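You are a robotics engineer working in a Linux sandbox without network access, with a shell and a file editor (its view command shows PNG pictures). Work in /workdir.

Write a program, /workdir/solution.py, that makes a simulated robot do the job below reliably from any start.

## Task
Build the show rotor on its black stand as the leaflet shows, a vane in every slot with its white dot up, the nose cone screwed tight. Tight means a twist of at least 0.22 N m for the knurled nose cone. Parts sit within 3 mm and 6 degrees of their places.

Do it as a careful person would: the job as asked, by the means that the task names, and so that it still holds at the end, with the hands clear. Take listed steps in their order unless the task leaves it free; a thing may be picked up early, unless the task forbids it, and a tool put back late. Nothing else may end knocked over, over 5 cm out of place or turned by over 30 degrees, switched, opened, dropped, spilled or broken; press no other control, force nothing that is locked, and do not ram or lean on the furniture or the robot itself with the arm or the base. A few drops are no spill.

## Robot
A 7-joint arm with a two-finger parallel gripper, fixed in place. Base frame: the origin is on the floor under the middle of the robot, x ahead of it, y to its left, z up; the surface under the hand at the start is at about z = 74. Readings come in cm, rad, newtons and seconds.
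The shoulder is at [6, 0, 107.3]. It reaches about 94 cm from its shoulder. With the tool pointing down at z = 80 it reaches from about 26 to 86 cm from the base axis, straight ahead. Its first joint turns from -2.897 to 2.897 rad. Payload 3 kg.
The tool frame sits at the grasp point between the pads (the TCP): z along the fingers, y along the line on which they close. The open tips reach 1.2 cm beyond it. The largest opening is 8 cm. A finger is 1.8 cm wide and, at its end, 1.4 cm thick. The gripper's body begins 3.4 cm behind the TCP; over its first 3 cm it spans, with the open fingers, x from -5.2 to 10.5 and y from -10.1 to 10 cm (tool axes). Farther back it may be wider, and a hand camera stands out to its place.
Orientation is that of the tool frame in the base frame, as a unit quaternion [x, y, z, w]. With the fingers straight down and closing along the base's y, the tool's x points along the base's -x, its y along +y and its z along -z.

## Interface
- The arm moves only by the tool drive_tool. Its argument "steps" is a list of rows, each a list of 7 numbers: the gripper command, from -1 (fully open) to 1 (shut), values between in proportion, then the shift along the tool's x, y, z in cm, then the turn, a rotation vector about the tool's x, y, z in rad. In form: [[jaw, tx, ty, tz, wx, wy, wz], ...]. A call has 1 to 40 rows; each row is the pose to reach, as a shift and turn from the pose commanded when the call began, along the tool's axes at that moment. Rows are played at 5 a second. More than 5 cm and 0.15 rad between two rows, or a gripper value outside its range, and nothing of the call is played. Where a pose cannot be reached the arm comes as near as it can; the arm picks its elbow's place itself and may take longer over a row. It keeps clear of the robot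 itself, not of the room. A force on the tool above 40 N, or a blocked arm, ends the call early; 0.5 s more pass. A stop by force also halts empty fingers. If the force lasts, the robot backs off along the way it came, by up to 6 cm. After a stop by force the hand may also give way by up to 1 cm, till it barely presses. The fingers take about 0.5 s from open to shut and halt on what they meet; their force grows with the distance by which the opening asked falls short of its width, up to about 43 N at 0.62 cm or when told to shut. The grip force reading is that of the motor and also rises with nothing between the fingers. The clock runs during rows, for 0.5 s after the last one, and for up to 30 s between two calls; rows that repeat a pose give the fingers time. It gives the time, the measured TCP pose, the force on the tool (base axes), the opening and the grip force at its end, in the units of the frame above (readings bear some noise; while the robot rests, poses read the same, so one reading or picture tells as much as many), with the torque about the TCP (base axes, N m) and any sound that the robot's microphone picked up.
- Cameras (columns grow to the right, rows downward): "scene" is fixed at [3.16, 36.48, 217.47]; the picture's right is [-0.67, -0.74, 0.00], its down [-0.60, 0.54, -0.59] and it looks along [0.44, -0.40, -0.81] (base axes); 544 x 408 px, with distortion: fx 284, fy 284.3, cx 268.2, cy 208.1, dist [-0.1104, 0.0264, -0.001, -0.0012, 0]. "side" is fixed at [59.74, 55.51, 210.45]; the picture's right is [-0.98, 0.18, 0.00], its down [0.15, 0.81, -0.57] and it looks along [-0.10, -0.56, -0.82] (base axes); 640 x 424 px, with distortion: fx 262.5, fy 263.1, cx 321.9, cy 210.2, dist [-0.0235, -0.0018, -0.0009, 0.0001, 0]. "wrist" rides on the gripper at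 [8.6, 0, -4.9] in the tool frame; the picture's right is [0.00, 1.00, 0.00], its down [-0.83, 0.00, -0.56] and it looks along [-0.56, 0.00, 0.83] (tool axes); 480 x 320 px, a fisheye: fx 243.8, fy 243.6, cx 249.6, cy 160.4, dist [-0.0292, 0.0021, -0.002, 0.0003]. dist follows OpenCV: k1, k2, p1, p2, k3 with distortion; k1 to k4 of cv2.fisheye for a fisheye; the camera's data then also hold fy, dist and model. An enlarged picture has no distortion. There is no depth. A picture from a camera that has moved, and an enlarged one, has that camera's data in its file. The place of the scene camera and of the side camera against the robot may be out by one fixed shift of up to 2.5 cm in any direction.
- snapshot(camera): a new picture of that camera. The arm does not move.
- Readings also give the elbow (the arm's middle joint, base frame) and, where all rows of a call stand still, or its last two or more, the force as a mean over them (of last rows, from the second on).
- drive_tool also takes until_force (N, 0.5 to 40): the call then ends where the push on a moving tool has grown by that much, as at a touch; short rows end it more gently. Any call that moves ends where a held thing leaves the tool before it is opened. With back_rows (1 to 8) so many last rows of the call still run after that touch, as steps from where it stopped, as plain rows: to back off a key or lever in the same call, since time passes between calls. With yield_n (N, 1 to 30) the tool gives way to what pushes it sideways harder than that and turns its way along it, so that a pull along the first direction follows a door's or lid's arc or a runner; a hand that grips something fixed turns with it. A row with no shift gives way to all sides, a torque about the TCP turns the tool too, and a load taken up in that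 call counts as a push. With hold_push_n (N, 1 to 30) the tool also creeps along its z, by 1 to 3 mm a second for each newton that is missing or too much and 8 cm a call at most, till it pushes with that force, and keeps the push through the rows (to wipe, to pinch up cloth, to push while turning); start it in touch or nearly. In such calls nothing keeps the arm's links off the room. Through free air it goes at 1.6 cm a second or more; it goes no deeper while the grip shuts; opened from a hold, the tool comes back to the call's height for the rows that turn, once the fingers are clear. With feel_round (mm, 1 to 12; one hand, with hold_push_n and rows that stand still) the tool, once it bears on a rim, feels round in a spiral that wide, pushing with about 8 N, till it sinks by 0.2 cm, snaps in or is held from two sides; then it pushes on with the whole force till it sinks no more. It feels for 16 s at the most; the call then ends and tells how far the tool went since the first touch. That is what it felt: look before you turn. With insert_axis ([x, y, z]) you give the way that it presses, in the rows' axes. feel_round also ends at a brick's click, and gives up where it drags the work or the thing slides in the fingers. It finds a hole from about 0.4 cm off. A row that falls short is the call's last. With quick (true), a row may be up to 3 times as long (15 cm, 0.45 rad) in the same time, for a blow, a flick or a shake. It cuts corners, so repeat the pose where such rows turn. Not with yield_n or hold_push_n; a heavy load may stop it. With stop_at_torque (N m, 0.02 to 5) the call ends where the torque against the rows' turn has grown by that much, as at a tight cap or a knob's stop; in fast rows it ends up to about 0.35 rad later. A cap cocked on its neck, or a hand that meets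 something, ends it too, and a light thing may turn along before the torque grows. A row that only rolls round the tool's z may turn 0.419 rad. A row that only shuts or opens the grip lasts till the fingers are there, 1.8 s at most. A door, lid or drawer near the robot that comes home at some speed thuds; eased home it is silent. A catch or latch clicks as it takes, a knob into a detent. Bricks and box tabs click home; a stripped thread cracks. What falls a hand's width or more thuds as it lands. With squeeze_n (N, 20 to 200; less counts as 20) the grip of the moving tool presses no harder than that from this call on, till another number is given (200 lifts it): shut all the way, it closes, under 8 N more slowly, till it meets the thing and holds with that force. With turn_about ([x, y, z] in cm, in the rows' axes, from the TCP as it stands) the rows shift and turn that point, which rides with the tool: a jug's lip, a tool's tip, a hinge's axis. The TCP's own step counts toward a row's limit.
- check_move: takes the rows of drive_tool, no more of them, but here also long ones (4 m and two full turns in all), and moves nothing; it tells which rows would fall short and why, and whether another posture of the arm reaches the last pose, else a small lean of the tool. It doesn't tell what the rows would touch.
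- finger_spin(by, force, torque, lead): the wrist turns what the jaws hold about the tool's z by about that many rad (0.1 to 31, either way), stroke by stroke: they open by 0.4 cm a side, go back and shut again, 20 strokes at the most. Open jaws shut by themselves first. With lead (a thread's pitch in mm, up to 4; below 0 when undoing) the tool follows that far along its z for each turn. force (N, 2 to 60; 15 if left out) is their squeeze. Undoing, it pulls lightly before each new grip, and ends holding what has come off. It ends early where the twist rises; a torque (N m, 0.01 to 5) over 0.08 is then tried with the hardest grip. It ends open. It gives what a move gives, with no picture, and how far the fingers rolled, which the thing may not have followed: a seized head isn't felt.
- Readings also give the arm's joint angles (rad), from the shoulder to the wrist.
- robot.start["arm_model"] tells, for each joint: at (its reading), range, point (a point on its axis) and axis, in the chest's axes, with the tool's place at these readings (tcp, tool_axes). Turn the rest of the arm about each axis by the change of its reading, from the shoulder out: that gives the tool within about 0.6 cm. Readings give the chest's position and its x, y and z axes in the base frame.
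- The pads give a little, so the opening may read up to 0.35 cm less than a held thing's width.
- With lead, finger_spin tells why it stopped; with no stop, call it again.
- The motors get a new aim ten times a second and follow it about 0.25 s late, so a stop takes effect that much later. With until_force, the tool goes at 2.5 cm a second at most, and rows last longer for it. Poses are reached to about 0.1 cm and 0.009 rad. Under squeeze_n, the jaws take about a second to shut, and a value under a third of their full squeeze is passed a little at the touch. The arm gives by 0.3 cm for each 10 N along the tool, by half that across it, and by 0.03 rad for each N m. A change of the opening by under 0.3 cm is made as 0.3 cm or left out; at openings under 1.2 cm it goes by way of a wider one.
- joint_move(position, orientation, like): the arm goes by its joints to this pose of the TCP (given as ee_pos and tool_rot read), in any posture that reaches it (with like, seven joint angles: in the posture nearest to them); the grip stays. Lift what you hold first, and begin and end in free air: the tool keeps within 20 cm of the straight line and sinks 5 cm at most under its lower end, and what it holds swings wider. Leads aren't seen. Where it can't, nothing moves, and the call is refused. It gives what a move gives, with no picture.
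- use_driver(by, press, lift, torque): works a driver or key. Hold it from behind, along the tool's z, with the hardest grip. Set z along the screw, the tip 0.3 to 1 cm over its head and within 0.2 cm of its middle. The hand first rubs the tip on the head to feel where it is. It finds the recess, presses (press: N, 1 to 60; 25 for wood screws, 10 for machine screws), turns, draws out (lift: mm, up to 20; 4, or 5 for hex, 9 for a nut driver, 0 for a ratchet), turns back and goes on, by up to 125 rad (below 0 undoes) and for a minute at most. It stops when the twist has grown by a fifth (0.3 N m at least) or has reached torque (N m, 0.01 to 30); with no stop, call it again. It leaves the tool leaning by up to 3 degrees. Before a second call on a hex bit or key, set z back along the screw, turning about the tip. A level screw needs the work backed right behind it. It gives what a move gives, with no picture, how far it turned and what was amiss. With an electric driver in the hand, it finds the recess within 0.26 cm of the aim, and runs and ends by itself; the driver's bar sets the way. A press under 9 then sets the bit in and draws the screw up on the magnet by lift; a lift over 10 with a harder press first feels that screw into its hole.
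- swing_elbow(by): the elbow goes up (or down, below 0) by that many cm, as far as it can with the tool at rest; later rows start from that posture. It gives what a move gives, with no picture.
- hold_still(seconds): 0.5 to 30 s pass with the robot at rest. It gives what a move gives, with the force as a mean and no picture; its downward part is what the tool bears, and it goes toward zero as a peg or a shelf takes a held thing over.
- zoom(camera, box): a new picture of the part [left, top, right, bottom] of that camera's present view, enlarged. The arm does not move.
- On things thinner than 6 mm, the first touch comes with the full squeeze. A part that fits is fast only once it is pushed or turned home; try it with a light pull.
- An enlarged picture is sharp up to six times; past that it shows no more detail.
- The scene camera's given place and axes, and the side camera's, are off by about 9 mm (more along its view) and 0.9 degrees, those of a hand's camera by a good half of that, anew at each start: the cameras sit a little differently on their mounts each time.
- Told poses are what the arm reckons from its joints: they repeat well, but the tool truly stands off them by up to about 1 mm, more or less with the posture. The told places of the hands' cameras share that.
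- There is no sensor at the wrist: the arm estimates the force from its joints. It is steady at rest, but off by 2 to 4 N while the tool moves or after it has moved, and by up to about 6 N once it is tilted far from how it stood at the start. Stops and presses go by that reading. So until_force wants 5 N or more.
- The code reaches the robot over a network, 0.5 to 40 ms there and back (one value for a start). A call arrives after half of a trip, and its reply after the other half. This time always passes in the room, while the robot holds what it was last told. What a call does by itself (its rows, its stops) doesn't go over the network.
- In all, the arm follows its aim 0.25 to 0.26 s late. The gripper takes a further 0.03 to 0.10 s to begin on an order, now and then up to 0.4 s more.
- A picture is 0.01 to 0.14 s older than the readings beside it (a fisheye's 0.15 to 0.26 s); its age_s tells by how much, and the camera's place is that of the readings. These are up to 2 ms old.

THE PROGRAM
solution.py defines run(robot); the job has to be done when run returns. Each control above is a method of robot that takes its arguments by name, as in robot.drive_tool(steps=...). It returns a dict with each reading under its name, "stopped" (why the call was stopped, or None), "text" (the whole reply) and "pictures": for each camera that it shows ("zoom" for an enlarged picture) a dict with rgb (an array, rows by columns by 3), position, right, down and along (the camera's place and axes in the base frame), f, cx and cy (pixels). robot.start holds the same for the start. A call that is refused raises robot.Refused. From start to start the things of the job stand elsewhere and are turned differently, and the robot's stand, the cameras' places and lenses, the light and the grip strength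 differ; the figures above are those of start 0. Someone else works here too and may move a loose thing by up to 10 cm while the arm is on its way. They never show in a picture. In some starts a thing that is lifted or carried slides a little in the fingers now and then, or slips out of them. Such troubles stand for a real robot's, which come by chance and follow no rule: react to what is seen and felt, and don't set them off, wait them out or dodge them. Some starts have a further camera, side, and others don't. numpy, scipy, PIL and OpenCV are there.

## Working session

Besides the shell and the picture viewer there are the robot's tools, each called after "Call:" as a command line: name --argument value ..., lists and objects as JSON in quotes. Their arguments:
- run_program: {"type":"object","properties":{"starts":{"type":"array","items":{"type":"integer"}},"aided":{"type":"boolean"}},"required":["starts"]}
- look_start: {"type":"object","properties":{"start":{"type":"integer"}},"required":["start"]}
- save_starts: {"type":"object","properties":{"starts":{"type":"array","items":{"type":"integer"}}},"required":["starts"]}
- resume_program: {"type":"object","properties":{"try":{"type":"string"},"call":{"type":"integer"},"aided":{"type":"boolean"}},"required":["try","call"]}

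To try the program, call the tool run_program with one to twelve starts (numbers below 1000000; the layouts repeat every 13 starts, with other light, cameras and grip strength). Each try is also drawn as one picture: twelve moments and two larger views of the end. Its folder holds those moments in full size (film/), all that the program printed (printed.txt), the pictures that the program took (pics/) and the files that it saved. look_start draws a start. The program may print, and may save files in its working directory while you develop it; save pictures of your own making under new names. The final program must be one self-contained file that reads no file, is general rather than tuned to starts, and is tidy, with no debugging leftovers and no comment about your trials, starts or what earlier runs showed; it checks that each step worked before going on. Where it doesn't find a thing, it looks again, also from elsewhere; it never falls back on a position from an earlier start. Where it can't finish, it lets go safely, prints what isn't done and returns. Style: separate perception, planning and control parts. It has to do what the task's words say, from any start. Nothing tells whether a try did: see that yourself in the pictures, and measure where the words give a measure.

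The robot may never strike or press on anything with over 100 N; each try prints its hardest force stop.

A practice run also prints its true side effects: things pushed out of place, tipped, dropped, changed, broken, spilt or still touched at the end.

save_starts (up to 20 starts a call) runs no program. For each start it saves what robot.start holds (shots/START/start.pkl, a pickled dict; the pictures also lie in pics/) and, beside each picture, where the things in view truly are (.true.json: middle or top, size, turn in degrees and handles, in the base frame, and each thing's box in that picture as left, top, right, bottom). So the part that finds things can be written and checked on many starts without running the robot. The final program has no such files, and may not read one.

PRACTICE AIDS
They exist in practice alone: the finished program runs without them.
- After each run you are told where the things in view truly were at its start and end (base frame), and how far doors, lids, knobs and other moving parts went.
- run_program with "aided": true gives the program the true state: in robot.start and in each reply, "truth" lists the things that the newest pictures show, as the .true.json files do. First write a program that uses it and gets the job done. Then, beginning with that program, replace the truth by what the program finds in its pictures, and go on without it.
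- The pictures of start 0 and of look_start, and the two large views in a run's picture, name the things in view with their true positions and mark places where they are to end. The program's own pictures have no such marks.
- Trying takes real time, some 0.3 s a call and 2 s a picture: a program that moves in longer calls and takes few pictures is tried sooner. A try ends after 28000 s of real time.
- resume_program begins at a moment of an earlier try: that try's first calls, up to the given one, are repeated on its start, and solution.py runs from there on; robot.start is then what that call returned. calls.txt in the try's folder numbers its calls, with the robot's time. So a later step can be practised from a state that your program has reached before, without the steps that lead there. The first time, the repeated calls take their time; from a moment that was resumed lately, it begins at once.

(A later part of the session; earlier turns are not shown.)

```bash
cd /workdir && cat src/p6_control.py
```

```text
# ======================================================================================================
# Control
# ======================================================================================================


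class Setback(Exception):
    """A step did not go as planned."""


class Arm:
    """The robot's calls in terms of poses. `tool` is the pose as read, `aim` the pose as commanded."""

    def __init__(self, robot):
        self.robot = robot
        self.jaw = -1.0
        self._read(robot.start)
        self.aim = self.tool

    def _read(self, reply):
        self.reply = reply
        self.tool = pose(Rotation.from_quat(reply["tool_rot"]).as_matrix(), reply["ee_pos"])
        self.joints = np.array(reply["joint angles"])
        self.width = reply["width"]
        self.force = np.array(reply["force"])

    @property
    def gripping(self):
        return self.jaw == 1 and self.width > 0.12

    def _settle(self, goal):
        """Whether the last call ended at its goal; if not, the aim is taken from the readings."""
        distance, angle = apart(goal, self.tool)
        arrived = not self.reply["stopped"] and distance < 0.35 and angle < 0.03
        self.aim = goal if arrived else self.tool
        return arrived

    def _rows(self, goals, step):
        rows, last = [], np.zeros(6)
        for goal in goals:
            twist = difference(inverse(self.aim) @ goal, np.eye(4))
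            change = twist - last
            count = int(max(np.linalg.norm(change[:3]) / step, np.linalg.norm(change[3:]) / min(0.14, step / 8))) + 1
            rows += [[self.jaw, *(last + change * k / count).tolist()] for k in range(1, count + 1)]
            last = twist
        return rows

    def line(self, *goals, step=4.0, **options):
        """Goes straight through the poses, by at most `step` a row, and rests at the last."""
        rows = self._rows(goals, step)
        while len(rows) > 38:
            step *= 1.2
            rows = self._rows(goals, step)
        self._read(self.robot.drive_tool(steps=rows + rows[-1:], **options))
        return self._settle(goals[-1])

    def swing(self, goal, joints):
        """Goes by the joints to a pose, in the posture nearest to the given one."""
        self._read(self.robot.joint_move(position=goal[:3, 3].tolist(), like=joints.tolist(),
                                         orientation=Rotation.from_matrix(goal[:3, :3]).as_quat().tolist()))
        return self._settle(goal)

    def expect(self, arrived):
        if not arrived:
            raise Setback(f"the arm did not arrive ({(self.reply['stopped'] or 'it fell short').split(';')[0]})")

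    def reach(self, *goals, step=4.0):
        """Goes straight through the poses, all the way."""
        self.expect(self.line(*goals, step=step))

    def withdraw(self, *goals, step=2.0):
        """Goes straight through the poses, as far as the joints allow."""
        self.expect(self.line(*goals, step=step) or not self.reply["stopped"])

    def jaws(self, width, **options):
        self.jaw = float(np.clip(1 - 2 * width / OPEN, -1, 1))
        self._read(self.robot.drive_tool(steps=[[self.jaw, 0, 0, 0, 0, 0, 0]] * 3, **options))

    def screw(self, angle, torque, lead):
        """Turns what the jaws hold, following its thread, and opens them. Tells how far they rolled, and whether
        the twist stopped them."""
        self._read(self.robot.finger_spin(by=angle, force=25, torque=torque, lead=lead))
        self.aim, self.jaw = self.tool, 1 - 2 * self.width / OPEN
        return self.reply["fingers rolled"], bool(self.reply["stopped"])

    def twists(self, step, count):
        """Rolls the tool clockwise step by step, and yields the torque read against it after each step."""
        for _ in range(count):
            self.line(self.aim @ spin(Z, step))
            yield -self.tool[:3, 2] @ self.reply["torque"]

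    def enlarge(self, box):
        return self.robot.zoom(camera="wrist", box=box)["pictures"]["zoom"]
```

```bash
cd /workdir && cat src/p5_planning.py
```

```text
# ======================================================================================================
# Planning
# ======================================================================================================

ORDER = [DISC] + [VANE] * SLOTS + [PLATE, CONE]
OPEN = 8.0                                               # the jaws' largest opening
STRETCHED_ELBOW = 0.55                                   # the fourth joint is kept above this
ELBOW_SWINGS = (0, 0.45, -0.45, 0.85, -0.85)             # the angles that are tried for the third joint
HOVER = 7.0                                              # how far from a grasp the hand stops to look
CLEAR = {DISC: 6.0, VANE: 2.15, PLATE: 3.2, CONE: 1.15}  # the height over its seat at which a part is lined up
HUB_FOOT = {DISC: DISC_TOP, PLATE: 0.37, CONE: 0}        # the height at which a part's hub begins
DETOUR = 4.0                                             # the cost of having to set a part down on the way
UNDERSIDE = 4.4                                          # the free height under the rotor
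SKIM = 0.4                                               # how far a thing is raised to be drawn out from there


class Kinematics:
    """The arm's geometry from the start readings; every method works on batches of postures."""

    def __init__(self, start):
        model = start["arm_model"]
        chest = pose(np.array(start["chest axes"]).T, start["chest position"])
        self.zero = np.array(model["at"])
        self.low, self.high = np.array(model["range"]).T
        self.points = moved(chest, model["point"])
        self.axes = unit(np.array(model["axis"]) @ chest[:3, :3].T)
        self.tool = chest @ pose(np.array(model["tool_axes"]).T, model["tcp"])
        self.shoulder = self.points[0]

    def forward(self, q):
        """Tool poses, and the points and axes of the joints."""
        total = np.tile(np.eye(4), (len(q), 1, 1))
        points, axes = np.empty((2, len(q), 7, 3))
        for j in range(7):
            points[:, j] = total[:, :3, :3] @ self.points[j] + total[:, :3, 3]
            axes[:, j] = total[:, :3, :3] @ self.axes[j]
            turn = rotation(np.outer(q[:, j] - self.zero[j], self.axes[j]))
            total = total @ pose(turn, self.points[j] - turn @ self.points[j])
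        return total @ self.tool, points, axes

    def solve(self, goals, q, rounds=25):
        """Postures for tool poses, found from q with the elbow swung as it is there, and which reach their pose."""
        q = np.array(np.broadcast_to(q, (len(goals), 7)))
        todo, reached = np.arange(len(q)), np.zeros(len(q), bool)
        for _ in range(rounds):
            tool, points, axes = self.forward(q[todo])
            error = difference(goals[todo], tool) / [30, 30, 30, 1, 1, 1]
            jacobian = np.concatenate([np.cross(axes, tool[:, None, :3, 3] - points) / 30, axes], axis=2)
            jacobian[:, 2] = 0
            gram = jacobian.transpose(0, 2, 1) @ jacobian + 1e-3 * np.eye(6)
            step = (jacobian @ np.linalg.solve(gram, error[..., None]))[..., 0]
            q[todo] += step / np.maximum(1, np.abs(step).max(axis=1, keepdims=True) / 0.4)
            q[:, 3] = np.maximum(q[:, 3], STRETCHED_ELBOW)
            reached[todo] = np.abs(error).max(axis=1) < 1e-3
            todo = np.flatnonzero(~reached)
            if not len(todo):
                break
        return q, reached

    def leeway(self, q):
        return np.minimum(q - self.low, self.high - q).min(axis=-1)

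    def follow(self, goals, q):
        """Postures for tool poses close to that of q, and whether the arm gets to all of them."""
        postures, reached = self.solve(np.asarray(goals), q)
        return postures, reached.all() and self.leeway(postures).min() > 0.04 and np.abs(postures - q).max() < 1.3

    def trace(self, goals, q):
        """As `follow`, for tool poses that the arm goes through one after the other."""
        postures, reached = [q], True
        for goal in goals:
            (posture,), reached = self.follow([goal], postures[-1])
            postures.append(posture)
            if not reached:
                break
        return np.array(postures[1:]), reached

    def raised(self, q, height):
        """The postures changed so that the tool is at least about this high, as far as the joints allow."""
        tools = self.forward(q)[0]
        rise = height - tools[:, 2, 3]
        higher = self.solve(shift(np.outer(rise, Z)) @ tools, q)[0]
        return np.where(rise[:, None] > 1, np.clip(higher, self.low + 0.08, self.high - 0.08), q)

    def postures(self, tools):
        """Elbow-up postures for tool poses, and how awkward each is (infinite where out of reach)."""
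        index, swing = spread(np.arange(len(tools)), ELBOW_SWINGS)
        bearing = heading(tools[index, :3, 3] - self.shoulder)
        q = np.tile([0, 0.4, 0, 1.9, 0, 0.6, 0], (len(index), 1))
        q[:, 0], q[:, 2], q[:, 6] = bearing - swing, swing, np.pi + bearing - heading(tools[index, :3, 0])
        q, reached = self.solve(tools[index], q)
        q[:, 6] = (q[:, 6] - self.low[6]) % (2 * np.pi) + self.low[6]
        leeway = self.leeway(q)
        strain = np.maximum(0, [0.35 - leeway, 0.9 - q[:, 3], 0.25 - np.abs(q[:, 5])]).sum(axis=0)
        cost = 0.4 * np.abs(swing) + 2 * strain
        cost = np.where(reached & (leeway > 0.12) & (np.abs(q[:, 4]) < 1.7), cost, np.inf).reshape(len(tools), -1)
        return q.reshape(len(tools), -1, 7)[np.arange(len(tools)), cost.argmin(axis=1)], cost.min(axis=1)


def lowest(tools, boxes):
    """For each tool pose, the height of the lowest corner of some boxes that ride with the tool."""
    return tools[:, 2, 3] + (boxes * tools[:, None, None, 2, :3]).min(axis=2).sum(axis=2).min(axis=1)


class Space:
    """The room that the hand has among some things, above the table."""

    def __init__(self, things, table):
        points = np.vstack([moved(thing.pose, thing.shape.surface(0.8 if thing.shape is LEAFLET else 0.25))
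                            for thing in things] + [np.zeros((1, 3))])
        self.table, self.points = table, np.ascontiguousarray(points[np.argsort(points[:, 2])].T, np.float32)
        self.tall = cKDTree(np.vstack([points[points[:, 2] > table + 11], np.zeros(3)]))

    def room(self, tools, boxes, most=2.0):
        """The least distance, up to `most`, between things or table and boxes that ride with the tool."""
        def gaps(points, low, high):
            return np.maximum(low[:, None] - points, points - high[:, None]).max(axis=0)

        boxes, least = boxes.astype(np.float32), most
        tools = np.asarray(tools, np.float32)
        for tool, low in zip(tools, lowest(tools, boxes)):
            near = tool[:3, :3].T @ (self.points[:, np.searchsorted(self.points[2], low - most):] - tool[:3, 3:])
            near = near.compress(gaps(near, boxes.min(axis=(0, 1)), boxes.max(axis=(0, 1))) < most, axis=1)
            least = min(least, 2.5 * (low - self.table), *(gaps(near, *box).min(initial=most) for box in boxes))
        return float(least)

    def forearm_clear(self, points):
        """Whether the forearm stays off the table and the tall things, for the joints' points of some postures."""
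        forearm = np.linspace(points[:, 3], points[:, 5], 6)
        return min(self.tall.query(forearm)[0].min(), forearm[..., 2].min() - self.table) > 8


def padded_hand(width, load=None):
    """The hand's boxes, those of its body with a margin, and one round the points of what it holds."""
    boxes = hand_boxes(width)
    boxes[2 * len(FINGER_BOXES):] += [[-0.25], [0.25]]
    return boxes if load is None else np.concatenate([boxes, [[load.min(axis=0), load.max(axis=0)]]])


def released(width):
    """The opening at which the jaws are clear of what they held."""
    return float(np.clip(width + 1.2, 1.7, OPEN))


def viewpoint(lens, target, distance, yaw, pitch, aside=0.0):
    """The tool pose that shows the target at this distance, `aside` rad to the right of the picture's middle."""
    tool = fingers_down(yaw, pitch)
    return shift(target - point_of(tool @ lens.mount, distance * unit((np.tan(aside), 0, 1)))) @ tool


def plan_route(kinematics, space, start, goal, boxes):
    """The postures to swing through from one posture to another: up, across as low as is free, and down."""
    def room(first, last):
        tools, points, _ = kinematics.forward(np.linspace(first, last, 4 + int(10 * np.abs(last - first).max())))
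        return space.room(tools, boxes) if space.forearm_clear(points) else -np.inf

    ends = np.array([start, goal])
    allowed = [min(0.3, space.room([tool], boxes) - 0.15) for tool in kinematics.forward(ends)[0]]
    for needed in (1.2, 0.4):
        for height in space.table + np.array([0, 13, 17, 23, 32, 42]):
            first, last = kinematics.raised(ends, height)
            if room(first, last) > needed and room(start, first) > allowed[0] and room(last, goal) > allowed[1]:
                legs = 1 + int(np.abs(last - first)[:2].max() / 1.2)
                stops = np.vstack([start, np.linspace(first, last, legs + 1), goal])
                return stops[1:][np.abs(np.diff(stops, axis=0)).max(axis=1) > 1e-3]
    return None


@dataclass
class Plan:
    """A pose for the tool, the pose from which it comes with the arm's posture there, and the jaws' opening; for
    a grasp also how far the thing has to go sideways before it is lifted, for a release the hand's way back and
    how the thing will come to rest."""
    tool: np.ndarray
    hover: np.ndarray
    joints: np.ndarray
    width: float
    cost: float
    aside: tuple = (0, 0, 0)
    way_back: tuple = ()
    outcome: np.ndarray = None


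def cheapest(kinematics, hovers, costs, assess):
    """The best plan among some whose hover poses are given. `assess(index, joints)` gives one of the plans with
    its further cost, or None; it is only asked about those that are in reach and can still win."""
    best = None
    for chunk in np.array_split(np.argsort(costs, kind="stable"), 1 + len(costs) // 60):
        if best and costs[chunk[0]] >= best.cost:
            break
        postures, awkward = kinematics.postures(hovers[chunk])
        for k in np.argsort(costs[chunk] + awkward):
            cost = costs[chunk[k]] + awkward[k]
            plan = assess(chunk[k], postures[k]) if cost < (best.cost if best else np.inf) else None
            if plan:
                plan.cost += cost
                best = plan if not best or plan.cost < best.cost else best
    return best


def tightness(room):
    """The cost of working with little room round the hand."""
    return np.interp(room, [0.12, 0.25, 0.5], [5, 1, 0]) if room > 0.12 else np.inf


def tip_drop(tools):
    """How far the fingertips reach below the tool's point when they are nearly shut."""
    return np.abs(tools[..., 2, :3]) @ (0.9, 1.6, 1.2)


def hub_grasps(thing, table):
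    """Tool poses that take a round part across its hub; as for vane_grasps."""
    lean = lean_of(thing.pose)
    if thing.shape is CONE and lean > 0.8:
        return knurl_grasps(thing, table)
    if thing.shape is PLATE and lean > np.pi / 2:
        return cup_grasps(thing)
    yaw, pitch = spread(np.radians(np.arange(0, 360, 15)), np.radians([0, 12, -12, 24, 35, 45]))
    tools = fingers_down(yaw, pitch)
    tools[:, 2, 3] = HUB_FOOT[thing.shape] + 0.25 + tip_drop(tools)
    frame = thing.pose if lean > 0.05 else shift(thing.pose[:3, 3])
    return frame @ tools, 4 * np.abs(pitch), np.zeros(len(tools), bool)


def knurl_grasps(cone, table):
    """Tool poses that take the cone where it lies on its side; those that lean far to its nose can stand it up."""
    side, skew, pitch = spread([0, np.pi], np.radians([0, 12, -12]), np.radians([50, 44, -25, 0, 24]))
    tools = shift(point_of(cone.pose, 0.9 * Z)) @ fingers_down(heading(cone.pose[:3, 2]) + side + skew, pitch)
    turns_up = np.where(side == 0, pitch < -0.4, pitch > 0.7) & (skew == 0)
    tools[:, 2, 3] = np.maximum(tools[:, 2, 3], table + 0.25 + tip_drop(tools))
    return tools, DETOUR * (2 - turns_up) + 5 * np.abs(skew) + np.abs(pitch - 0.87) / 3, np.zeros(len(tools), bool)


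def cup_grasps(plate):
    """Tool poses that take an upturned plate, with one fingertip in its hollow and one at its rim; those with the
    camera low can turn it back."""
    yaw, side, pitch = spread(np.radians(np.arange(0, 360, 12)), [1, -1], np.radians([-34, -30, 0, 25, 40, 55]))
    tips = np.column_stack([-0.45 * np.sign(pitch), 3.1 * side, np.full(len(yaw), 0.75)])
    tools = plate.pose @ spin(X, np.pi) @ shift(-0.15 * Z) @ fingers_down(yaw, pitch) @ shift(-tips)
    return tools, np.where(pitch < 0, DETOUR + 4 * (pitch + 0.6), 2 * DETOUR + pitch), np.zeros(len(tools), bool)


def vane_grasps(vane, table):
    """Tool poses that take a vane by its blade, by its platform or lengthwise, their costs, and which of them
    are on the blade."""
    lean = lean_of(vane.pose)
    lying = 0.8 < lean < np.pi - 0.8
    rows = [(side, along, skew) for side in (np.pi, 0) for along in ((0.9,) if lying else (2.75, 4.0, 1.42))
            for skew in np.radians([0, 15, -15, 30, -30])]
    rows += [(side, VANE_LENGTH / 2, skew) for side in (np.pi / 2, -np.pi / 2) for skew in np.radians([0, 12, -12])]
    row, pitch, roll, raised = spread(np.arange(len(rows)), np.radians([12, 0, 24, 36, 48, -12, -24]),
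                                      np.radians([0, 15, -15]), [0, 0.45])
    side, along, skew = np.array(rows)[row].T
    tools = fingers_down(heading(vane.pose[:3, 0]) + side + skew, pitch) @ spin(X, roll)
    places = moved(vane.pose, np.outer(along, X) + Z * VANE_HEIGHT / 2)
    places[:, 2] = np.maximum(table, places[:, 2] - 1.2) + 0.25 + raised + tip_drop(tools)
    tools[:, :3, 3] = places
    lengthwise, on_blade = along == VANE_LENGTH / 2, (along == 2.75) | (along == 4.0)
    costs = 3 * np.abs(skew) * (1 + lengthwise) + 4 * np.abs(roll) + 2 * raised + 0.6 * (along == 4.0)
    if lean < 0.8:
        direct = on_blade & (side == np.pi) & (pitch >= 0) & (pitch < 0.5)
        return tools, costs + np.abs(pitch - 0.2) + 0.6 * (pitch == 0) + DETOUR * ~direct + 0.5 * lengthwise, on_blade
    from_dot_side = -tools[:, :3, 2] @ vane.pose[:3, 2] > 0.3 if lying else True
    turns_up = lengthwise & ((pitch > 0.8) | (pitch < -0.4)) & from_dot_side & (skew == 0) & (roll == 0)
    return tools, costs + DETOUR + (DETOUR + np.abs(pitch)) * ~turns_up, on_blade


def any_grasps(thing, table):
    """Tool poses that get some hold on a thing, however it lies; as for vane_grasps."""
    yaw, pitch, roll = spread(np.radians(np.arange(0, 360, 12)), np.radians([0, 15, -15, -28, 30, 45, 58]),
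                              np.radians([0, 16, -16]))
    turns = fingers_down(yaw, pitch) @ spin(X, roll)
    skew = np.arcsin(np.abs(np.clip(turns[:, :3, 1] @ thing.pose[:3, 0 if thing.shape is VANE else 2], -1, 1)))
    if thing.shape is VANE:
        holds = [((along, 0, VANE_HEIGHT / 2), skew, 0.8) for along in (0.6, 1.4, 2.75, 4.0, 5.6)]
        holds.append((VANE.middle, np.pi / 2 - skew, 0.3))
    else:
        holds = [(Z * (HUB_FOOT[thing.shape] + 1.2), skew, 0.2)] + [(1.7 * Z, 1 + skew, 2.6)] * (thing.shape is CONE)
    tools, costs = [], []
    for point, off, allowed in holds:
        for back in (0, 0.7):
            held = shift(point_of(thing.pose, point)) @ turns @ shift(-back * Z)
            held[:, 2, 3] = np.maximum(held[:, 2, 3], table + 0.2 + tip_drop(held))
            tools.append(held[off < allowed])
            costs.append((3 * DETOUR + 3 * off / allowed + np.abs(pitch) + 3 * np.abs(roll) + back)[off < allowed])
    return np.concatenate(tools), np.concatenate(costs), np.zeros(sum(map(len, costs)), bool)


def pinch(tool, thing, on_blade):
    """The tool centred on what lies between its fingers, and the width of that."""
    points = moved(inverse(tool), thing.cloud)
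    if on_blade:
        along = tool[:3, :3].T @ thing.pose[:3, 0]
        root = points[(thing.shape.cloud[:, 0] < 1.61) & (points[:, 2] < 1.4), 0]
        slid = along * max(0, 1.12 + np.max(root * np.sign(along[0]), initial=-9)) / abs(along[0])
        tool, points = tool @ shift(slid), points - slid
    across = points[np.all(np.abs(points[:, :2]) < (1.0, OPEN / 2), axis=1) & (points[:, 2] < 1.3), 1]
    if len(across) < 10:
        return tool, np.inf
    return tool @ shift(Y * (across.max() + across.min()) / 2), np.ptp(across)


def squared(shape, grip):
    """The pose in the tool frame that a part takes when the pads press it flat."""
    if shape is not VANE:
        return grip
    along = inverse(grip)[0, 3]
    faces = grip[:3, :3] @ rotation(X * blade_twist(along + 0.33) * (along > PLATFORM_END + 0.5))
    normal = grip[:3, 0] if abs(grip[1, 0]) > 0.7 else faces[:, 1 + np.abs(faces[1, 1:]).argmax()]
    turn = np.cross(normal * np.sign(normal[1]), Y)
    return pose(rotation(unit(turn) * np.arcsin(np.linalg.norm(turn)))) @ grip


def fit_to_mount(shape, grip):
    """Whether a part that lies so in the fingers can be put in its place under the camera's eye."""
    tool = inverse(grip)
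    pitch, roll = np.arcsin(np.clip(tool[2, :2], -1, 1))
    if tool[2, 2] > -0.8 or pitch < -0.15:
        return False
    if shape is VANE:
        return tool[0, 0] < -0.8 and abs(roll) < 0.3 and 2.4 < tool[0, 3] < 4.8
    return shape is not CONE or (tool[2, 2] < -0.998 and np.linalg.norm(grip[:2, 3]) < 0.2)


def seats_on(rotor):
    """The poses in which the next part may sit on the parts that are mounted."""
    shape = ORDER[len(rotor) - 1]
    if shape is DISC:
        return rotor[0].pose @ shift(FLANGE_TOP * Z) @ spin(Z, np.array([0, np.pi]))
    if shape is VANE:
        first = shift((SLOT_RADIUS + 0.035, 0, SLOT_FLOOR))
        slots = rotor[1].pose @ spin(Z, 2 * np.pi * np.arange(SLOTS) / SLOTS) @ first
        return np.array([slot for slot in slots if all(apart(slot, vane.pose)[0] > 1 for vane in rotor[2:])][:1])
    height = SLOT_FLOOR + VANE_HEIGHT + PLATE_TOP * (shape is CONE)
    return rotor[1].pose @ shift(height * Z) @ spin(Z, np.radians(np.arange(0, 360, 15)))


def finished(rotor):
    """The rotor as it will be."""
    rotor = list(rotor)
    for shape in ORDER[len(rotor) - 1:]:
        rotor.append(Thing(shape, seats_on(rotor)[0]))
    return rotor


def plan_seat(kinematics, space, shape, grip, seats, width):
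    """The best of the tool poses that put a held part on one of its seats."""
    tools, boxes = seats @ inverse(grip), padded_hand(released(width))
    hovers, inward = shift((CLEAR[shape] + 2.5) * Z) @ tools, heading(kinematics.shoulder - seats[0, :3, 3])

    def assess(k, joints):
        cost = tightness(space.room([tools[k], shift(2 * Z) @ tools[k]], boxes, 0.5))
        if np.isfinite(cost) and kinematics.follow(tools[[k]], joints)[1]:
            return Plan(tools[k], hovers[k], joints, width, cost)
        return None

    return cheapest(kinematics, hovers, 0.1 * (1 - np.cos(heading(tools[:, :3, 0]) - inward)), assess)


def ways_out(space, thing):
    """The level shifts, the shortest first, that bring a thing to where it can be lifted straight up."""
    roof, cloud = cKDTree(space.points[:2, space.points[2] > space.table + UNDERSIDE].T), thing.cloud[::3]

    def touches(tree, points, gap):
        return np.isfinite(tree.query(points[:, :tree.m], distance_upper_bound=gap)[0]).any()

    if thing.middle[2] > space.table + UNDERSIDE or not touches(roof, cloud, 0.25):
        return [np.zeros(3)]
    solid, ways = cKDTree(space.points.T), []
    for direction in ring(circle(1, 24), 0):
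        for way in np.outer(np.arange(1, 14), direction):
            if touches(solid, cloud + SKIM * Z + way, 0.15):
                break
            if not touches(roof, cloud + way, 0.5):
                ways.append(way)
                break
    return sorted(ways, key=np.linalg.norm)


def plan_grasp(kinematics, space, thing, seats=None, tried=(), like=None, grasps=None):
    """The best way to take a thing; one that lets it go straight to one of the seats costs less than DETOUR.
    Tool poses like those tried before are shunned, and those turned like a given one preferred."""
    tools, costs, on_blade = (grasps or (vane_grasps if thing.shape is VANE else hub_grasps))(thing, space.table)
    itself, inward, exits = Space([thing], -np.inf), heading(kinematics.shoulder - thing.middle), ways_out(space, thing)
    bias = 0.1 * (1 - np.cos(heading(tools[:, :3, 0]) - inward)) + (0 if like is None else apart(tools, like)[1] > 0.45)
    bias += sum(3.0 * (np.array(apart(tools, tool)).T < (1.0, 0.3)).all(axis=1) for tool in tried)

    def gets_out(tool, span, aside):
        shifts = np.vstack([SKIM * Z + np.outer([0.3, 0.6, 1], aside), aside + np.outer([1.5, 3, 5, HOVER], Z)])
        return space.room(shift(shifts[3 * (not aside.any()):]) @ tool, padded_hand(span), 0.2) > 0.1

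    def assess(k, joints):
        tool, span = pinch(tools[k], thing, on_blade[k])
        way = tool @ shift(np.outer([0, -1.5, -3.5, -HOVER], Z))
        options = []
        for width in np.clip([span + 1.3, span + 0.7], 1.5, OPEN) if span < OPEN - 0.6 else ():
            fits_in = space.room(way[:1], padded_hand(width), 0.2) > 0.12
            if fits_in and itself.room(way[:1], hand_boxes(width), 0.1) > 0.08:
                options.append((tightness(space.room(way, padded_hand(width), 0.5)) + 0.3 * len(options), width))
        cost, width = min(options, default=(np.inf, 0))
        aside = None if np.isinf(cost) else next((aside for aside in exits if gets_out(tool, span, aside)), None)
        if aside is None:
            return None
        postures, reached = kinematics.follow([way[-1], tool, shift(aside) @ tool], joints)
        if not reached or not space.forearm_clear(kinematics.forward(postures)[1]):
            return None
        grip = squared(thing.shape, inverse(tool) @ thing.pose)
        if seats is not None and costs[k] < DETOUR and not (
                fit_to_mount(thing.shape, grip) and plan_seat(kinematics, space, thing.shape, grip, seats, span)):
            cost += DETOUR
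        return Plan(tool, way[-1], postures[0], width, cost, tuple(aside))

    return cheapest(kinematics, tools @ shift(-HOVER * Z), costs + bias, assess) if exits else None


def at_ease(plan, thing):
    """Whether a grasp is there, and hardly costlier than it has to be for a thing that lies so."""
    return plan is not None and plan.cost < DETOUR * ((thing.shape is VANE) + (lean_of(thing.pose) > 0.8)) + 1.5


def free_spot(kinematics, scene, space):
    """A clear place on the table beside the stand, in easy reach."""
    spots = Ground(scene.on_table(scene.stand.middle), 27, 1.5).points.reshape(-1, 3)
    from_stand, from_arm = level_gap(spots, scene.stand.middle), level_gap(spots, kinematics.shoulder)
    clear = np.minimum(cKDTree(space.points[:2].T).query(spots[:, :2])[0], from_stand - 11)
    merit = np.minimum(clear, 10) - 0.1 * from_stand - 0.5 * np.maximum(0, np.abs(from_arm - 48) - 10)
    return spots[np.where(from_stand < 27, merit, -np.inf).argmax()]


# For each part: the rolls (in degrees) at which it stays, and the tilts from which it falls back to them.
RESTS = {VANE: ([0, 90, -90, 180], np.arange(-21, 22, 7)), DISC: ([0], np.arange(-36, 37, 4)),
         CONE: ([0, 99, -99], np.arange(-36, 37, 4)), PLATE: ([0, 180], np.arange(-75, 76, 3))}


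def way_back(tool, hooked):
    """The poses by which the open hand leaves what it has set down. A plate that leans on a finger in its hollow
    slides off once the fingers point down."""
    if not hooked:
        return tool @ shift([-HOVER * Z])
    yaw = heading(tool[:3, 2])
    return shift(tool[:3, 3] - np.outer([4.5, 10], level(yaw)) - 1.2 * Z) @ fingers_down(yaw, 0.25)


def rests(shape, grip, outward):
    """Turns at which a held part may be let go, those at which it then comes to rest, and their costs: upright if
    the grip allows, or tilted so little that it rights itself; else on another side; at worst just as it hangs."""
    yaws = outward + np.radians(np.arange(0, 360, 20))
    yaw, roll, tilt, twist = spread(yaws, *map(np.radians, RESTS[shape]), [0, 0.3, -0.3] if shape is PLATE else [0])
    hanging = fingers_down(yaws) @ pose(grip[:3, :3])
    released_at, resting_at = (np.concatenate([spin(Z, yaw) @ spin(X, lean) @ spin(Z, twist), hanging])
                               for lean in (roll + tilt, roll))
    costs = 4 * np.abs(roll) * (1 + (shape is PLATE)) + 8 * np.abs(tilt) + np.abs(twist)
    return released_at, resting_at, np.r_[costs + 0.3 * (1 - np.cos(yaw - outward)), np.full(len(yaws), 40)]


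def plan_rest(kinematics, space, shape, grip, spot, width):
    """The best tool pose that sets a held part down at the spot."""
    grip, boxes = grip if shape is VANE else grip @ spin(Z, heading(grip[1, :3])), padded_hand(released(width))
    turns, last_turns, costs = rests(shape, grip, heading(spot - kinematics.shoulder))
    poses = resting(shape, shift(spot) @ turns @ shift(-shape.middle), space.table)
    tools = poses @ inverse(grip)
    steep = tools[:, 2, 2] < (-0.15 if shape is PLATE else -0.55)
    usable = np.flatnonzero(steep & (lowest(tools, boxes) > space.table - 1.5))

    def assess(index, joints):
        k = usable[index]
        hooked = shape is PLATE and grip[2, 2] > 0 and last_turns[k, 2, 2] > 0
        foot = shift(min(moved(poses[k], shape.cloud), key=lambda point: point[2]))
        fallen = shift(2.2 * hooked * tools[k, :3, 2]) @ foot @ last_turns[k] @ inverse(foot @ turns[k]) @ poses[k]
        rested = Thing(shape, resting(shape, fallen, space.table))
        for drop in (0, 0.2, 0.4, 0.8, 1.5):
            tool = shift(drop * Z) @ tools[k]
            back = way_back(tool, hooked)
            way = np.array([tool, *between(tool, back[0], [0.3, 0.6]), *back])
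            if space.room(way, boxes, 0.5) > 0.15:
                postures, reached = kinematics.trace(way, joints)
                if not reached or not space.forearm_clear(kinematics.forward(postures)[1]):
                    break
                again = plan_grasp(kinematics, space, rested)
                hard = again is None or again.cost > 1.5 + DETOUR * (lean_of(rested.pose) > 0.8)
                cost = 2 * drop + 6 * (drop > 0.5) + 2 * hard
                return Plan(tool, shift(4 * Z) @ tools[k], joints, width, cost, way_back=back, outcome=rested.pose)
        return None

    return cheapest(kinematics, shift(4 * Z) @ tools[usable], costs[usable], assess)
```

```bash
cd /workdir && cat dev/hooks.py && cat dev/f.sh && cat src/p2_shapes.py
```

```text
import pickle, time, sys, traceback
np.set_printoptions(precision=3,suppress=True,linewidth=170)
LOG=[]; FITS=[]; SCENES=[]; TAG=['']
def show(T): return ' '.join(['%.2f'%v for v in T[:3,3]]+['%.1f'%v for v in np.degrees(Rotation.from_matrix(T[:3,:3]).as_euler('xyz'))])
SHORT={STAND:'stand',DISC:'disc',VANE:'vane',PLATE:'plate',CONE:'cone',HOLDER:'holder',LEAFLET:'leaflet'}
_vi=View.__init__
def _view(self,picture,lens,place,width):
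    _vi(self,picture,lens,place,width); self.no=len(LOG); pic=dict(picture); pic['rgb']=cv2.imencode('.png',pic['rgb'])[1]
    LOG.append(dict(pic=pic,place=np.array(place),width=width,tag=TAG[0])); SCENES.append([(SHORT[t.shape],t.pose.copy(),'r' if t in JOB[0].scene.rotor else 'h' if t is JOB[0].held else 'l') for t in JOB[0].scene.things])
View.__init__=_view
JOB=[None]; _ji=Job.__init__
def _job(self,robot): _ji(self,robot); JOB[0]=self
Job.__init__=_job
OUT=open('dev.txt','w')
def say(m): OUT.write(f"[{JOB[0].arm.reply.get('t',0):.0f}] {m}\n"); OUT.flush()
def _wrap(cls,name,fmt,pre=None):
    f=getattr(cls,name)
    def g(self,*a,**k):
        if pre:
            m=pre(self,a,k)
            if m: say(m)
        r=f(self,*a,**k); m=fmt and fmt(self,r,a,k)
        if m: say(m)
        return r
    setattr(cls,name,g)
_fit=fit
def fit(shape,views,guess,freedom,slacks,others=()):
    r=_fit(shape,views,guess,freedom,slacks,others); FITS.append((SHORT[shape],[v.no for v in views],guess,r[0],r[1],freedom)); return r
def last(name):
    s=[f[4] for f in FITS if f[0]==name and f[1]==[len(LOG)-1]]
    return '' if not s else '%.2f'%s[0] if len(s)==1 else '%.2f>%.2f(%d)'%(s[0],max(s),len(s))
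def tag(t):
    def pre(s,a,k): TAG[0]=t
    return pre
_si=Setback.__init__
def _setback(self,*a): _si(self,*a); say(f'!! #{len(LOG)-1} {a[0]} <{" ".join(f.name for f in traceback.extract_stack()[-5:-1] if f.name!="g")}> '+(last(SHORT[JOB[0].held.shape]) if JOB[0].held else ''))
Setback.__init__=_setback
_wrap(Job,'overview',None,tag('survey')); _wrap(Job,'calibrate',lambda s,r,a,k:'cal '+show(s.scene.stand.pose),tag('cal'))
_wrap(Job,'find_stand',None,tag('first')); _wrap(Job,'pick',None,tag('pick'))
_wrap(Job,'survey',lambda s,r,a,k:f'survey #{len(LOG)-1} '+' '.join(f'{SHORT[t.shape][0]}({t.middle[0]:.0f},{t.middle[1]:.0f})' for t in s.scene.loose+s.scene.furniture))
_so=sits_on
def sits_on(seat,shape,view,others):
    r=_so(seat,shape,view,others); say(f' #{view.no} MOUNTED {len(others)} '+('yes' if r is not None else 'NO')+f' sup {last(SHORT[shape])}'); return r
_wrap(Arm,'screw',lambda s,r,a,k:f'  screw {s.reply["stopped"]} rolled {s.reply.get("fingers rolled")} z {s.tool[2,3]} {[k for k in s.reply if "sound" in k or "hear" in k]}')
_wrap(Job,'set_down',None,lambda s,a,k:' set down')
_wrap(Job,'plan_grasp',lambda s,r,a,k:(r is None and f'  no grasp {SHORT[a[0].shape]} {show(a[0].pose)}') or (len(a)>2 and r.cost>1.5 and f'  grasp cost {r.cost:.1f}'))
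_sw=Arm.swing
def _swing(self,goal,joints):
    try: return _sw(self,goal,joints)
    except self.robot.Refused as e: say(f'  REFUSED {str(e)[:150]} from {self.joints.round(2)} to {joints.round(2)}'); raise
Arm.swing=_swing
_wrap(Scene,'inspect',lambda s,r,a,k:f' #{a[1].no} inspect {SHORT[a[0].shape]} {r} {show(a[0].pose)} sup {last(SHORT[a[0].shape])}')
_wrap(Job,'check_grip',lambda s,r,a,k:f' #{r.no} grip {show(inverse(s.grip)@spin(X,np.pi))} w {s.arm.width} sup {last(SHORT[s.held.shape])} z {s.held.pose[2,3]-s.scene.table:.2f}')
_wrap(Job,'line_up',lambda s,r,a,k:f'  lined up: base {FITS[-1][4]:.2f} corr {difference(r[0],s.arm.aim).round(2)} q {s.arm.joints.round(1)}')
_wrap(Arm,'line',lambda s,r,a,k:(not r) and f'  line {str(s.reply["stopped"])[:50]} off {difference(s.tool,a[-1]).round(2)} F {s.force} T {s.reply["torque"]} q {s.joints.round(2)}')
_wrap(Arm,'swing',lambda s,r,a,k:(not r) and f'  swing {s.reply["stopped"]} off {difference(s.tool,a[0]).round(2)} q {s.joints.round(2)} like {a[1].round(2)}')
_run=run
def run(robot):
    try: _run(robot)
    finally:
        job=JOB[0]
        pickle.dump(dict(log=LOG,fits=FITS,scenes=SCENES,mount=job.lens.mount,cast=job.lens.cast,table=job.scene.table,start={k:v for k,v in robot.start.items() if k!='pictures'},things=[(SHORT[t.shape],t.pose) for t in job.scene.things]),open('log.pkl','wb'))
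#!/bin/sh
# f.sh RUN : the unusual lines of a dev log
grep -vE ' grip |lined up|MOUNTED [0-9]+ |screw|viewpoint is out|inspect .* True .* sup [0-9.]*$|set down|grasp cost|line stopped .* off \[ *-?0\.[01]?[0-9]? +-?0\.[01]?[0-9]? +-?0\.[01]?[0-9]? ' /workdir/runs/$1/dev.txt | awk '/truth/{e=$NF+0; k=$2$3$4$5$6$7; if(seen[k]++ && e<1.5) next; if($1==t0 && e<1.5) next} /cal /{t0=$1} {print}' | sed 's/the commanded pose.*//; s/(the readings.*//; s/  */ /g; s/ l([0-9].*//; s/stopped in row//; s/the force on the tool//; s/ T \[.*//; s/truth rotor/T/' | cut -c1-130
# ======================================================================================================
# Shapes of the parts and of the hand
# ======================================================================================================


def ring(outline, z):
    return np.column_stack([outline, np.full(len(outline), z)])


def arc(radius, start, end, count):
    return radius * level(np.linspace(start, end, count))[:, :2]


def circle(radius, count=48):
    return arc(radius, 0, 2 * np.pi, count + 1)[:-1]


def mirrored(half):
    """A counter-clockwise outline from its half at positive y, given in the order of x."""
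    half = np.array(half, float)
    return np.vstack([half * [1, -1], half[::-1]])


def inset(outline, distance):
    inward = unit(np.roll(outline, -1, 0) - outline)[:, ::-1] * [-1, 1]
    before = np.roll(inward, 1, 0)
    return outline + distance * (inward + before) / (1 + np.sum(inward * before, axis=1, keepdims=True))


def double_d(radius, flat):
    """A circle with two flats along x."""
    end = arc(radius, -np.arcsin(flat / radius), np.arcsin(flat / radius), 16)
    return np.vstack([end, -end])


def lathe(profile, count=48, centre=(0, 0)):
    return [ring(circle(radius, count) + centre, z) for radius, z in profile]


def prism(outline, bottom, top):
    return [ring(outline, bottom), ring(outline, top)]


def block(low, high):
    corners = [(low[0], low[1]), (high[0], low[1]), (high[0], high[1]), (low[0], high[1])]
    return prism(corners, low[2], high[2])


class Shape:
    """A solid made of lofts. A loft is a stack of counter-clockwise rings with equally many corners."""

    def __init__(self, *lofts, grain=0.25):
        pieces = zip(*(self._mesh(np.array(loft)) for loft in lofts))
        self.edges, self.sides, self.triangles, self.normals, self.signs = map(np.concatenate, pieces)
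        corners = self.edges[:, 0]
        self.middle = (corners.min(axis=0) + corners.max(axis=0)) / 2
        self.radius = np.linalg.norm(corners - self.middle, axis=1).max()
        self.cloud = self.surface(grain)

    @staticmethod
    def _mesh(rings):
        """Edges with the normals of their two sides; triangles with normal and sign (-1 cuts a cap out)."""
        ahead = np.roll(rings, -1, axis=1)
        a, b, c, d = rings[:-1], ahead[:-1], ahead[1:], rings[1:]
        walls = unit(np.cross(c - a, d - b))
        centres = np.broadcast_to(rings[[0, -1]].mean(axis=1, keepdims=True), (2, *rings.shape[1:]))
        fans = np.cross(rings[[0, -1]] - centres, ahead[[0, -1]] - centres)
        facing = np.broadcast_to(unit(fans.sum(axis=1, keepdims=True)), fans.shape)
        caps = facing * np.array([-1, 1])[:, None, None]
        layers = np.concatenate([caps[:1], walls, caps[1:]])

        def rows(*groups):
            return np.concatenate([np.stack(group, axis=2).reshape(-1, len(group), 3) for group in groups])

        return (rows((a, d), (rings, ahead)), rows((walls, np.roll(walls, 1, axis=1)), (layers[:-1], layers[1:])),
                rows((a, b, c), (a, c, d), (centres, rings[[0, -1]], ahead[[0, -1]])),
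                np.concatenate([walls, walls, caps]).reshape(-1, 3),
                np.r_[np.ones(2 * walls[..., 0].size), np.sign(np.sum(fans * facing, axis=2)).ravel()])

    @cache
    def surface(self, grain):
        """Points all over the surface, about `grain` apart."""
        a, b, c = self.triangles.transpose(1, 0, 2)
        counts = (np.linalg.norm(np.cross(b - a, c - a), axis=1) * 2 / grain ** 2).astype(int) + 1
        mix = np.random.default_rng(0).dirichlet([0.7] * 3, counts.sum())
        points = np.vstack([self.edges[:, 0], np.einsum("nk,nkj->nj", mix, np.repeat(self.triangles, counts, 0))])
        return points[np.unique(np.round(points / grain), axis=0, return_index=True)[1]]

    def hides(self, points, eye):
        """Which of the points lie behind this solid; points and eye are in its own frame."""
        rays, axis = unit(points - eye), self.middle - eye
        near = np.linalg.norm(np.cross(rays, axis), axis=1) < self.radius
        front = np.sum((eye - self.triangles[:, 0]) * self.normals, axis=1) > 0
        corners = self.triangles[front] - eye
        planes = np.cross(np.roll(corners, 1, axis=1), np.roll(corners, 2, axis=1))
        volume = np.sum(corners[:, 0] * planes[:, 0], axis=1)
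        planes = (planes * np.sign(volume)[:, None, None]).astype(np.float32)
        u, v, w = rays[near].astype(np.float32) @ planes.transpose(1, 2, 0)
        ray, triangle = np.nonzero((u > 0) & (v > 0) & (w > 0))
        depth = np.abs(volume[triangle]) / (u[ray, triangle] + v[ray, triangle] + w[ray, triangle])
        before = depth < np.linalg.norm(points[near] - eye, axis=1)[ray] - 0.03
        hidden = np.zeros(len(points), bool)
        hidden[near] = np.bincount(ray, self.signs[front][triangle] * before, near.sum()) > 0.5
        return hidden

    def outline(self, eye, gap):
        """Points, `gap` apart, on the contours and creases that the eye sees, and the edges' directions."""
        seen = np.sum((eye - self.edges.mean(axis=1))[:, None] * self.sides, axis=2) > 0
        crease = np.sum(self.sides[:, 0] * self.sides[:, 1], axis=1) < 0.8
        edges = self.edges[(seen[:, 0] != seen[:, 1]) | (seen.any(axis=1) & crease)]
        spans = edges[:, 1] - edges[:, 0]
        lengths = np.linalg.norm(spans, axis=1)
        ends = np.cumsum(lengths)
        marks = np.arange(gap / 2, ends[-1], gap)
        index = np.searchsorted(ends, marks)
        directions = spans[index] / lengths[index, None]
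        points = edges[index, 1] - directions * (ends[index] - marks)[:, None]
        visible = ~self.hides(points, eye)
        return points[visible], directions[visible]


# The sizes of the stand, the disc, a vane and the plate, each in its own frame.
SLOTS = 10
FLANGE_TOP, SHAFT_TOP, STUD_TOP = 5.0, 9.13, 10.53
SLOT_RADIUS, SLOT_FLOOR, DISC_TOP, HUB_TOP = 3.293, 0.3, 2.1, 4.3
PLATFORM_END, VANE_LENGTH, VANE_HEIGHT, DOT = 1.605, 6.41, 2.4, np.array([0.405, 0, 2.4])
PLATE_TOP = 2.05


def stand_shapes():
    """The stand, and those parts of it that show its turn. Origin on the table; the shaft's flats run along x."""
    body = lathe([(6.2, 0), (6.2, 0.85), (6.05, 1), (2, 1), (2, 4.45), (3, 4.45), (3, 4.93), (2.93, FLANGE_TOP)], 64)
    shaft = prism(double_d(0.8, 0.65), FLANGE_TOP, SHAFT_TOP - 0.13) + [ring(double_d(0.67, 0.52), SHAFT_TOP)]
    stud = lathe([(0.398, SHAFT_TOP), (0.398, STUD_TOP - 0.1), (0.3, STUD_TOP)], 20)
    screws = [lathe([(0.475, 1), (0.32, 1.2), (0.18, 1.2)], 16, at) for at in arc(5.04, np.pi / 4, 7 * np.pi / 4, 4)]
    return Shape(body, shaft, stud, *screws), Shape(shaft, *screws)


def disc_shape():
    """Origin at the bottom; the bore's flats run along x, where a slot is too."""
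    pitch, neck = 2 * np.pi / SLOTS, np.arcsin(0.372 / 4.5)
    tooth = np.vstack([[(4.086, -0.372), (SLOT_RADIUS, -0.588), (SLOT_RADIUS, 0.588), (4.086, 0.372)],
                       arc(4.5, neck, pitch - neck, 5)])
    rim = moved(spin(Z, pitch * np.arange(SLOTS)), ring(tooth, 0)).reshape(-1, 3)[:, :2]
    body = prism(rim, SLOT_FLOOR, DISC_TOP - 0.08) + [ring(inset(rim, 0.08), DISC_TOP)]
    hub = moved(spin(Z, -np.pi * 15 / 32), np.vstack(lathe([(1.9, DISC_TOP), (1.9, 4.2), (1.8, HUB_TOP)], 32)))
    bore = [ring(double_d(0.923, 0.777), HUB_TOP)] + prism(double_d(0.823, 0.677), HUB_TOP - 0.1, DISC_TOP + 0.01)
    return Shape(lathe([(4.5, 0), (4.5, SLOT_FLOOR)], 60), body, [*hub.reshape(3, 32, 3), *bore])


def blade_twist(x):
    share = np.clip((x - PLATFORM_END) / (VANE_LENGTH - PLATFORM_END), 0, 1)
    return -0.014 + 0.119 * share + 0.552 * share ** 2


def vane_shape():
    """Origin at the bottom of the root's inner face; x runs along the blade and the dot is on top."""
    root = prism(mirrored([(0, 0.552), (0.718, 0.322), (1.239, 0.322)]), 0, VANE_HEIGHT)
    platform = block((1.239, -0.983, 0), (PLATFORM_END, 0.983, VANE_HEIGHT))
    chord = np.array([0.003, 0.03, 0.09, 0.18, 0.3, 0.45, 0.6, 0.75, 0.9, 1])[::-1]
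    profile = 1.4845 * np.sqrt(chord) + np.polyval([-0.5075, 1.4215, -1.758, -0.63, 0], chord)
    blade = []
    for s in np.linspace(0, 1, 9):
        half, camber = (0.397 - 0.127 * s) * profile + 0.005, 0.62 * chord * (1 - chord) - 0.099
        section = np.column_stack([np.zeros(20), np.r_[camber + half, (camber - half)[::-1]],
                                   2.29 * (0.5 - np.r_[chord, chord[::-1]])])
        x = PLATFORM_END + (VANE_LENGTH - PLATFORM_END) * s
        blade.append(moved(shift((x, 0, 1.19)) @ spin(X, blade_twist(x)), section))
    dot = lathe([(0.281, VANE_HEIGHT), (0.281, VANE_HEIGHT + 0.005)], 16, DOT[:2])
    return Shape(root, platform, blade, dot, grain=0.15)


(STAND, STAND_MARKS), DISC, VANE = stand_shapes(), disc_shape(), vane_shape()
PLATE = Shape(lathe([(0.465, 1.9), (0.465, 1.6), (1.95, 1.6), (1.95, 0.1), (2.05, 0), (4.4, 0), (4.4, 0.34),
                     (4.37, 0.37), (2.4, 0.37), (2.4, 2.01), (2.36, PLATE_TOP), (0.5, PLATE_TOP), (0.465, 2.02),
                     (0.465, 1.63)], 64))
CONE_BODY = lathe([(0.44, 0.6), (0.44, 0), (2.04, 0), (2.04, 1.2)]
                  + [(2 * (1 - s ** 2.17) ** 0.475, 1.24 + 2.96 * s) for s in np.sin(np.linspace(0, 1.48, 12))], 40)
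CONE = Shape(CONE_BODY)
KNURLED_CONE = Shape(CONE_BODY, *(lathe([(0.02, 0.15), (0.02, 1.1)], 3, at) for at in circle(2.07, 16)))
HOLDER = Shape(block((-3.87, -9.2, 0), (3.87, 9.2, 0.38)), block((1.7, -9, 0.38), (3.8, 9, 1.36)), grain=0.35)
LEAFLET = Shape([block((0, -21, 0), (19.4, 21, 0))[0], block((13.1, -21, 26.6), (13.3, 21, 0))[0]], grain=0.8)

# The hand as boxes (low corner, high corner) in the tool frame. The finger is the one at positive y,
# measured from its pad; the gripper's body, a box beside it, camera, bracket and wrist follow.
FINGER_BOXES = np.array([[(-0.9, 0, -0.7), (0.9, 1.45, 1.2)],
                         [(-1.0, 0, -1.6), (1.0, 2.0, -0.7)],
                         [(-1.1, 0, -3.5), (1.1, 2.7, -1.6)]])
BODY_BOXES = np.array([[(-2.1, -10.1, -11), (2.1, 10.1, -3.4)],
                       [(-5.2, -1.6, -9), (-2, 1.6, -4.4)],
                       [(7.7, -1.4, -9), (11.3, 1.4, -4.8)],
                       [(2, -1.4, -11), (8.5, 1.4, -6.8)],
                       [(-4.6, -9.2, -16), (4.6, 4.6, -11)],
                       [(-6, -6, -30), (6, 6, -16)]])


def hand_boxes(width):
    finger = FINGER_BOXES + Y * width / 2
    return np.concatenate([finger, -finger[:, ::-1] * [1, 1, 0] + finger * Z, BODY_BOXES])
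```

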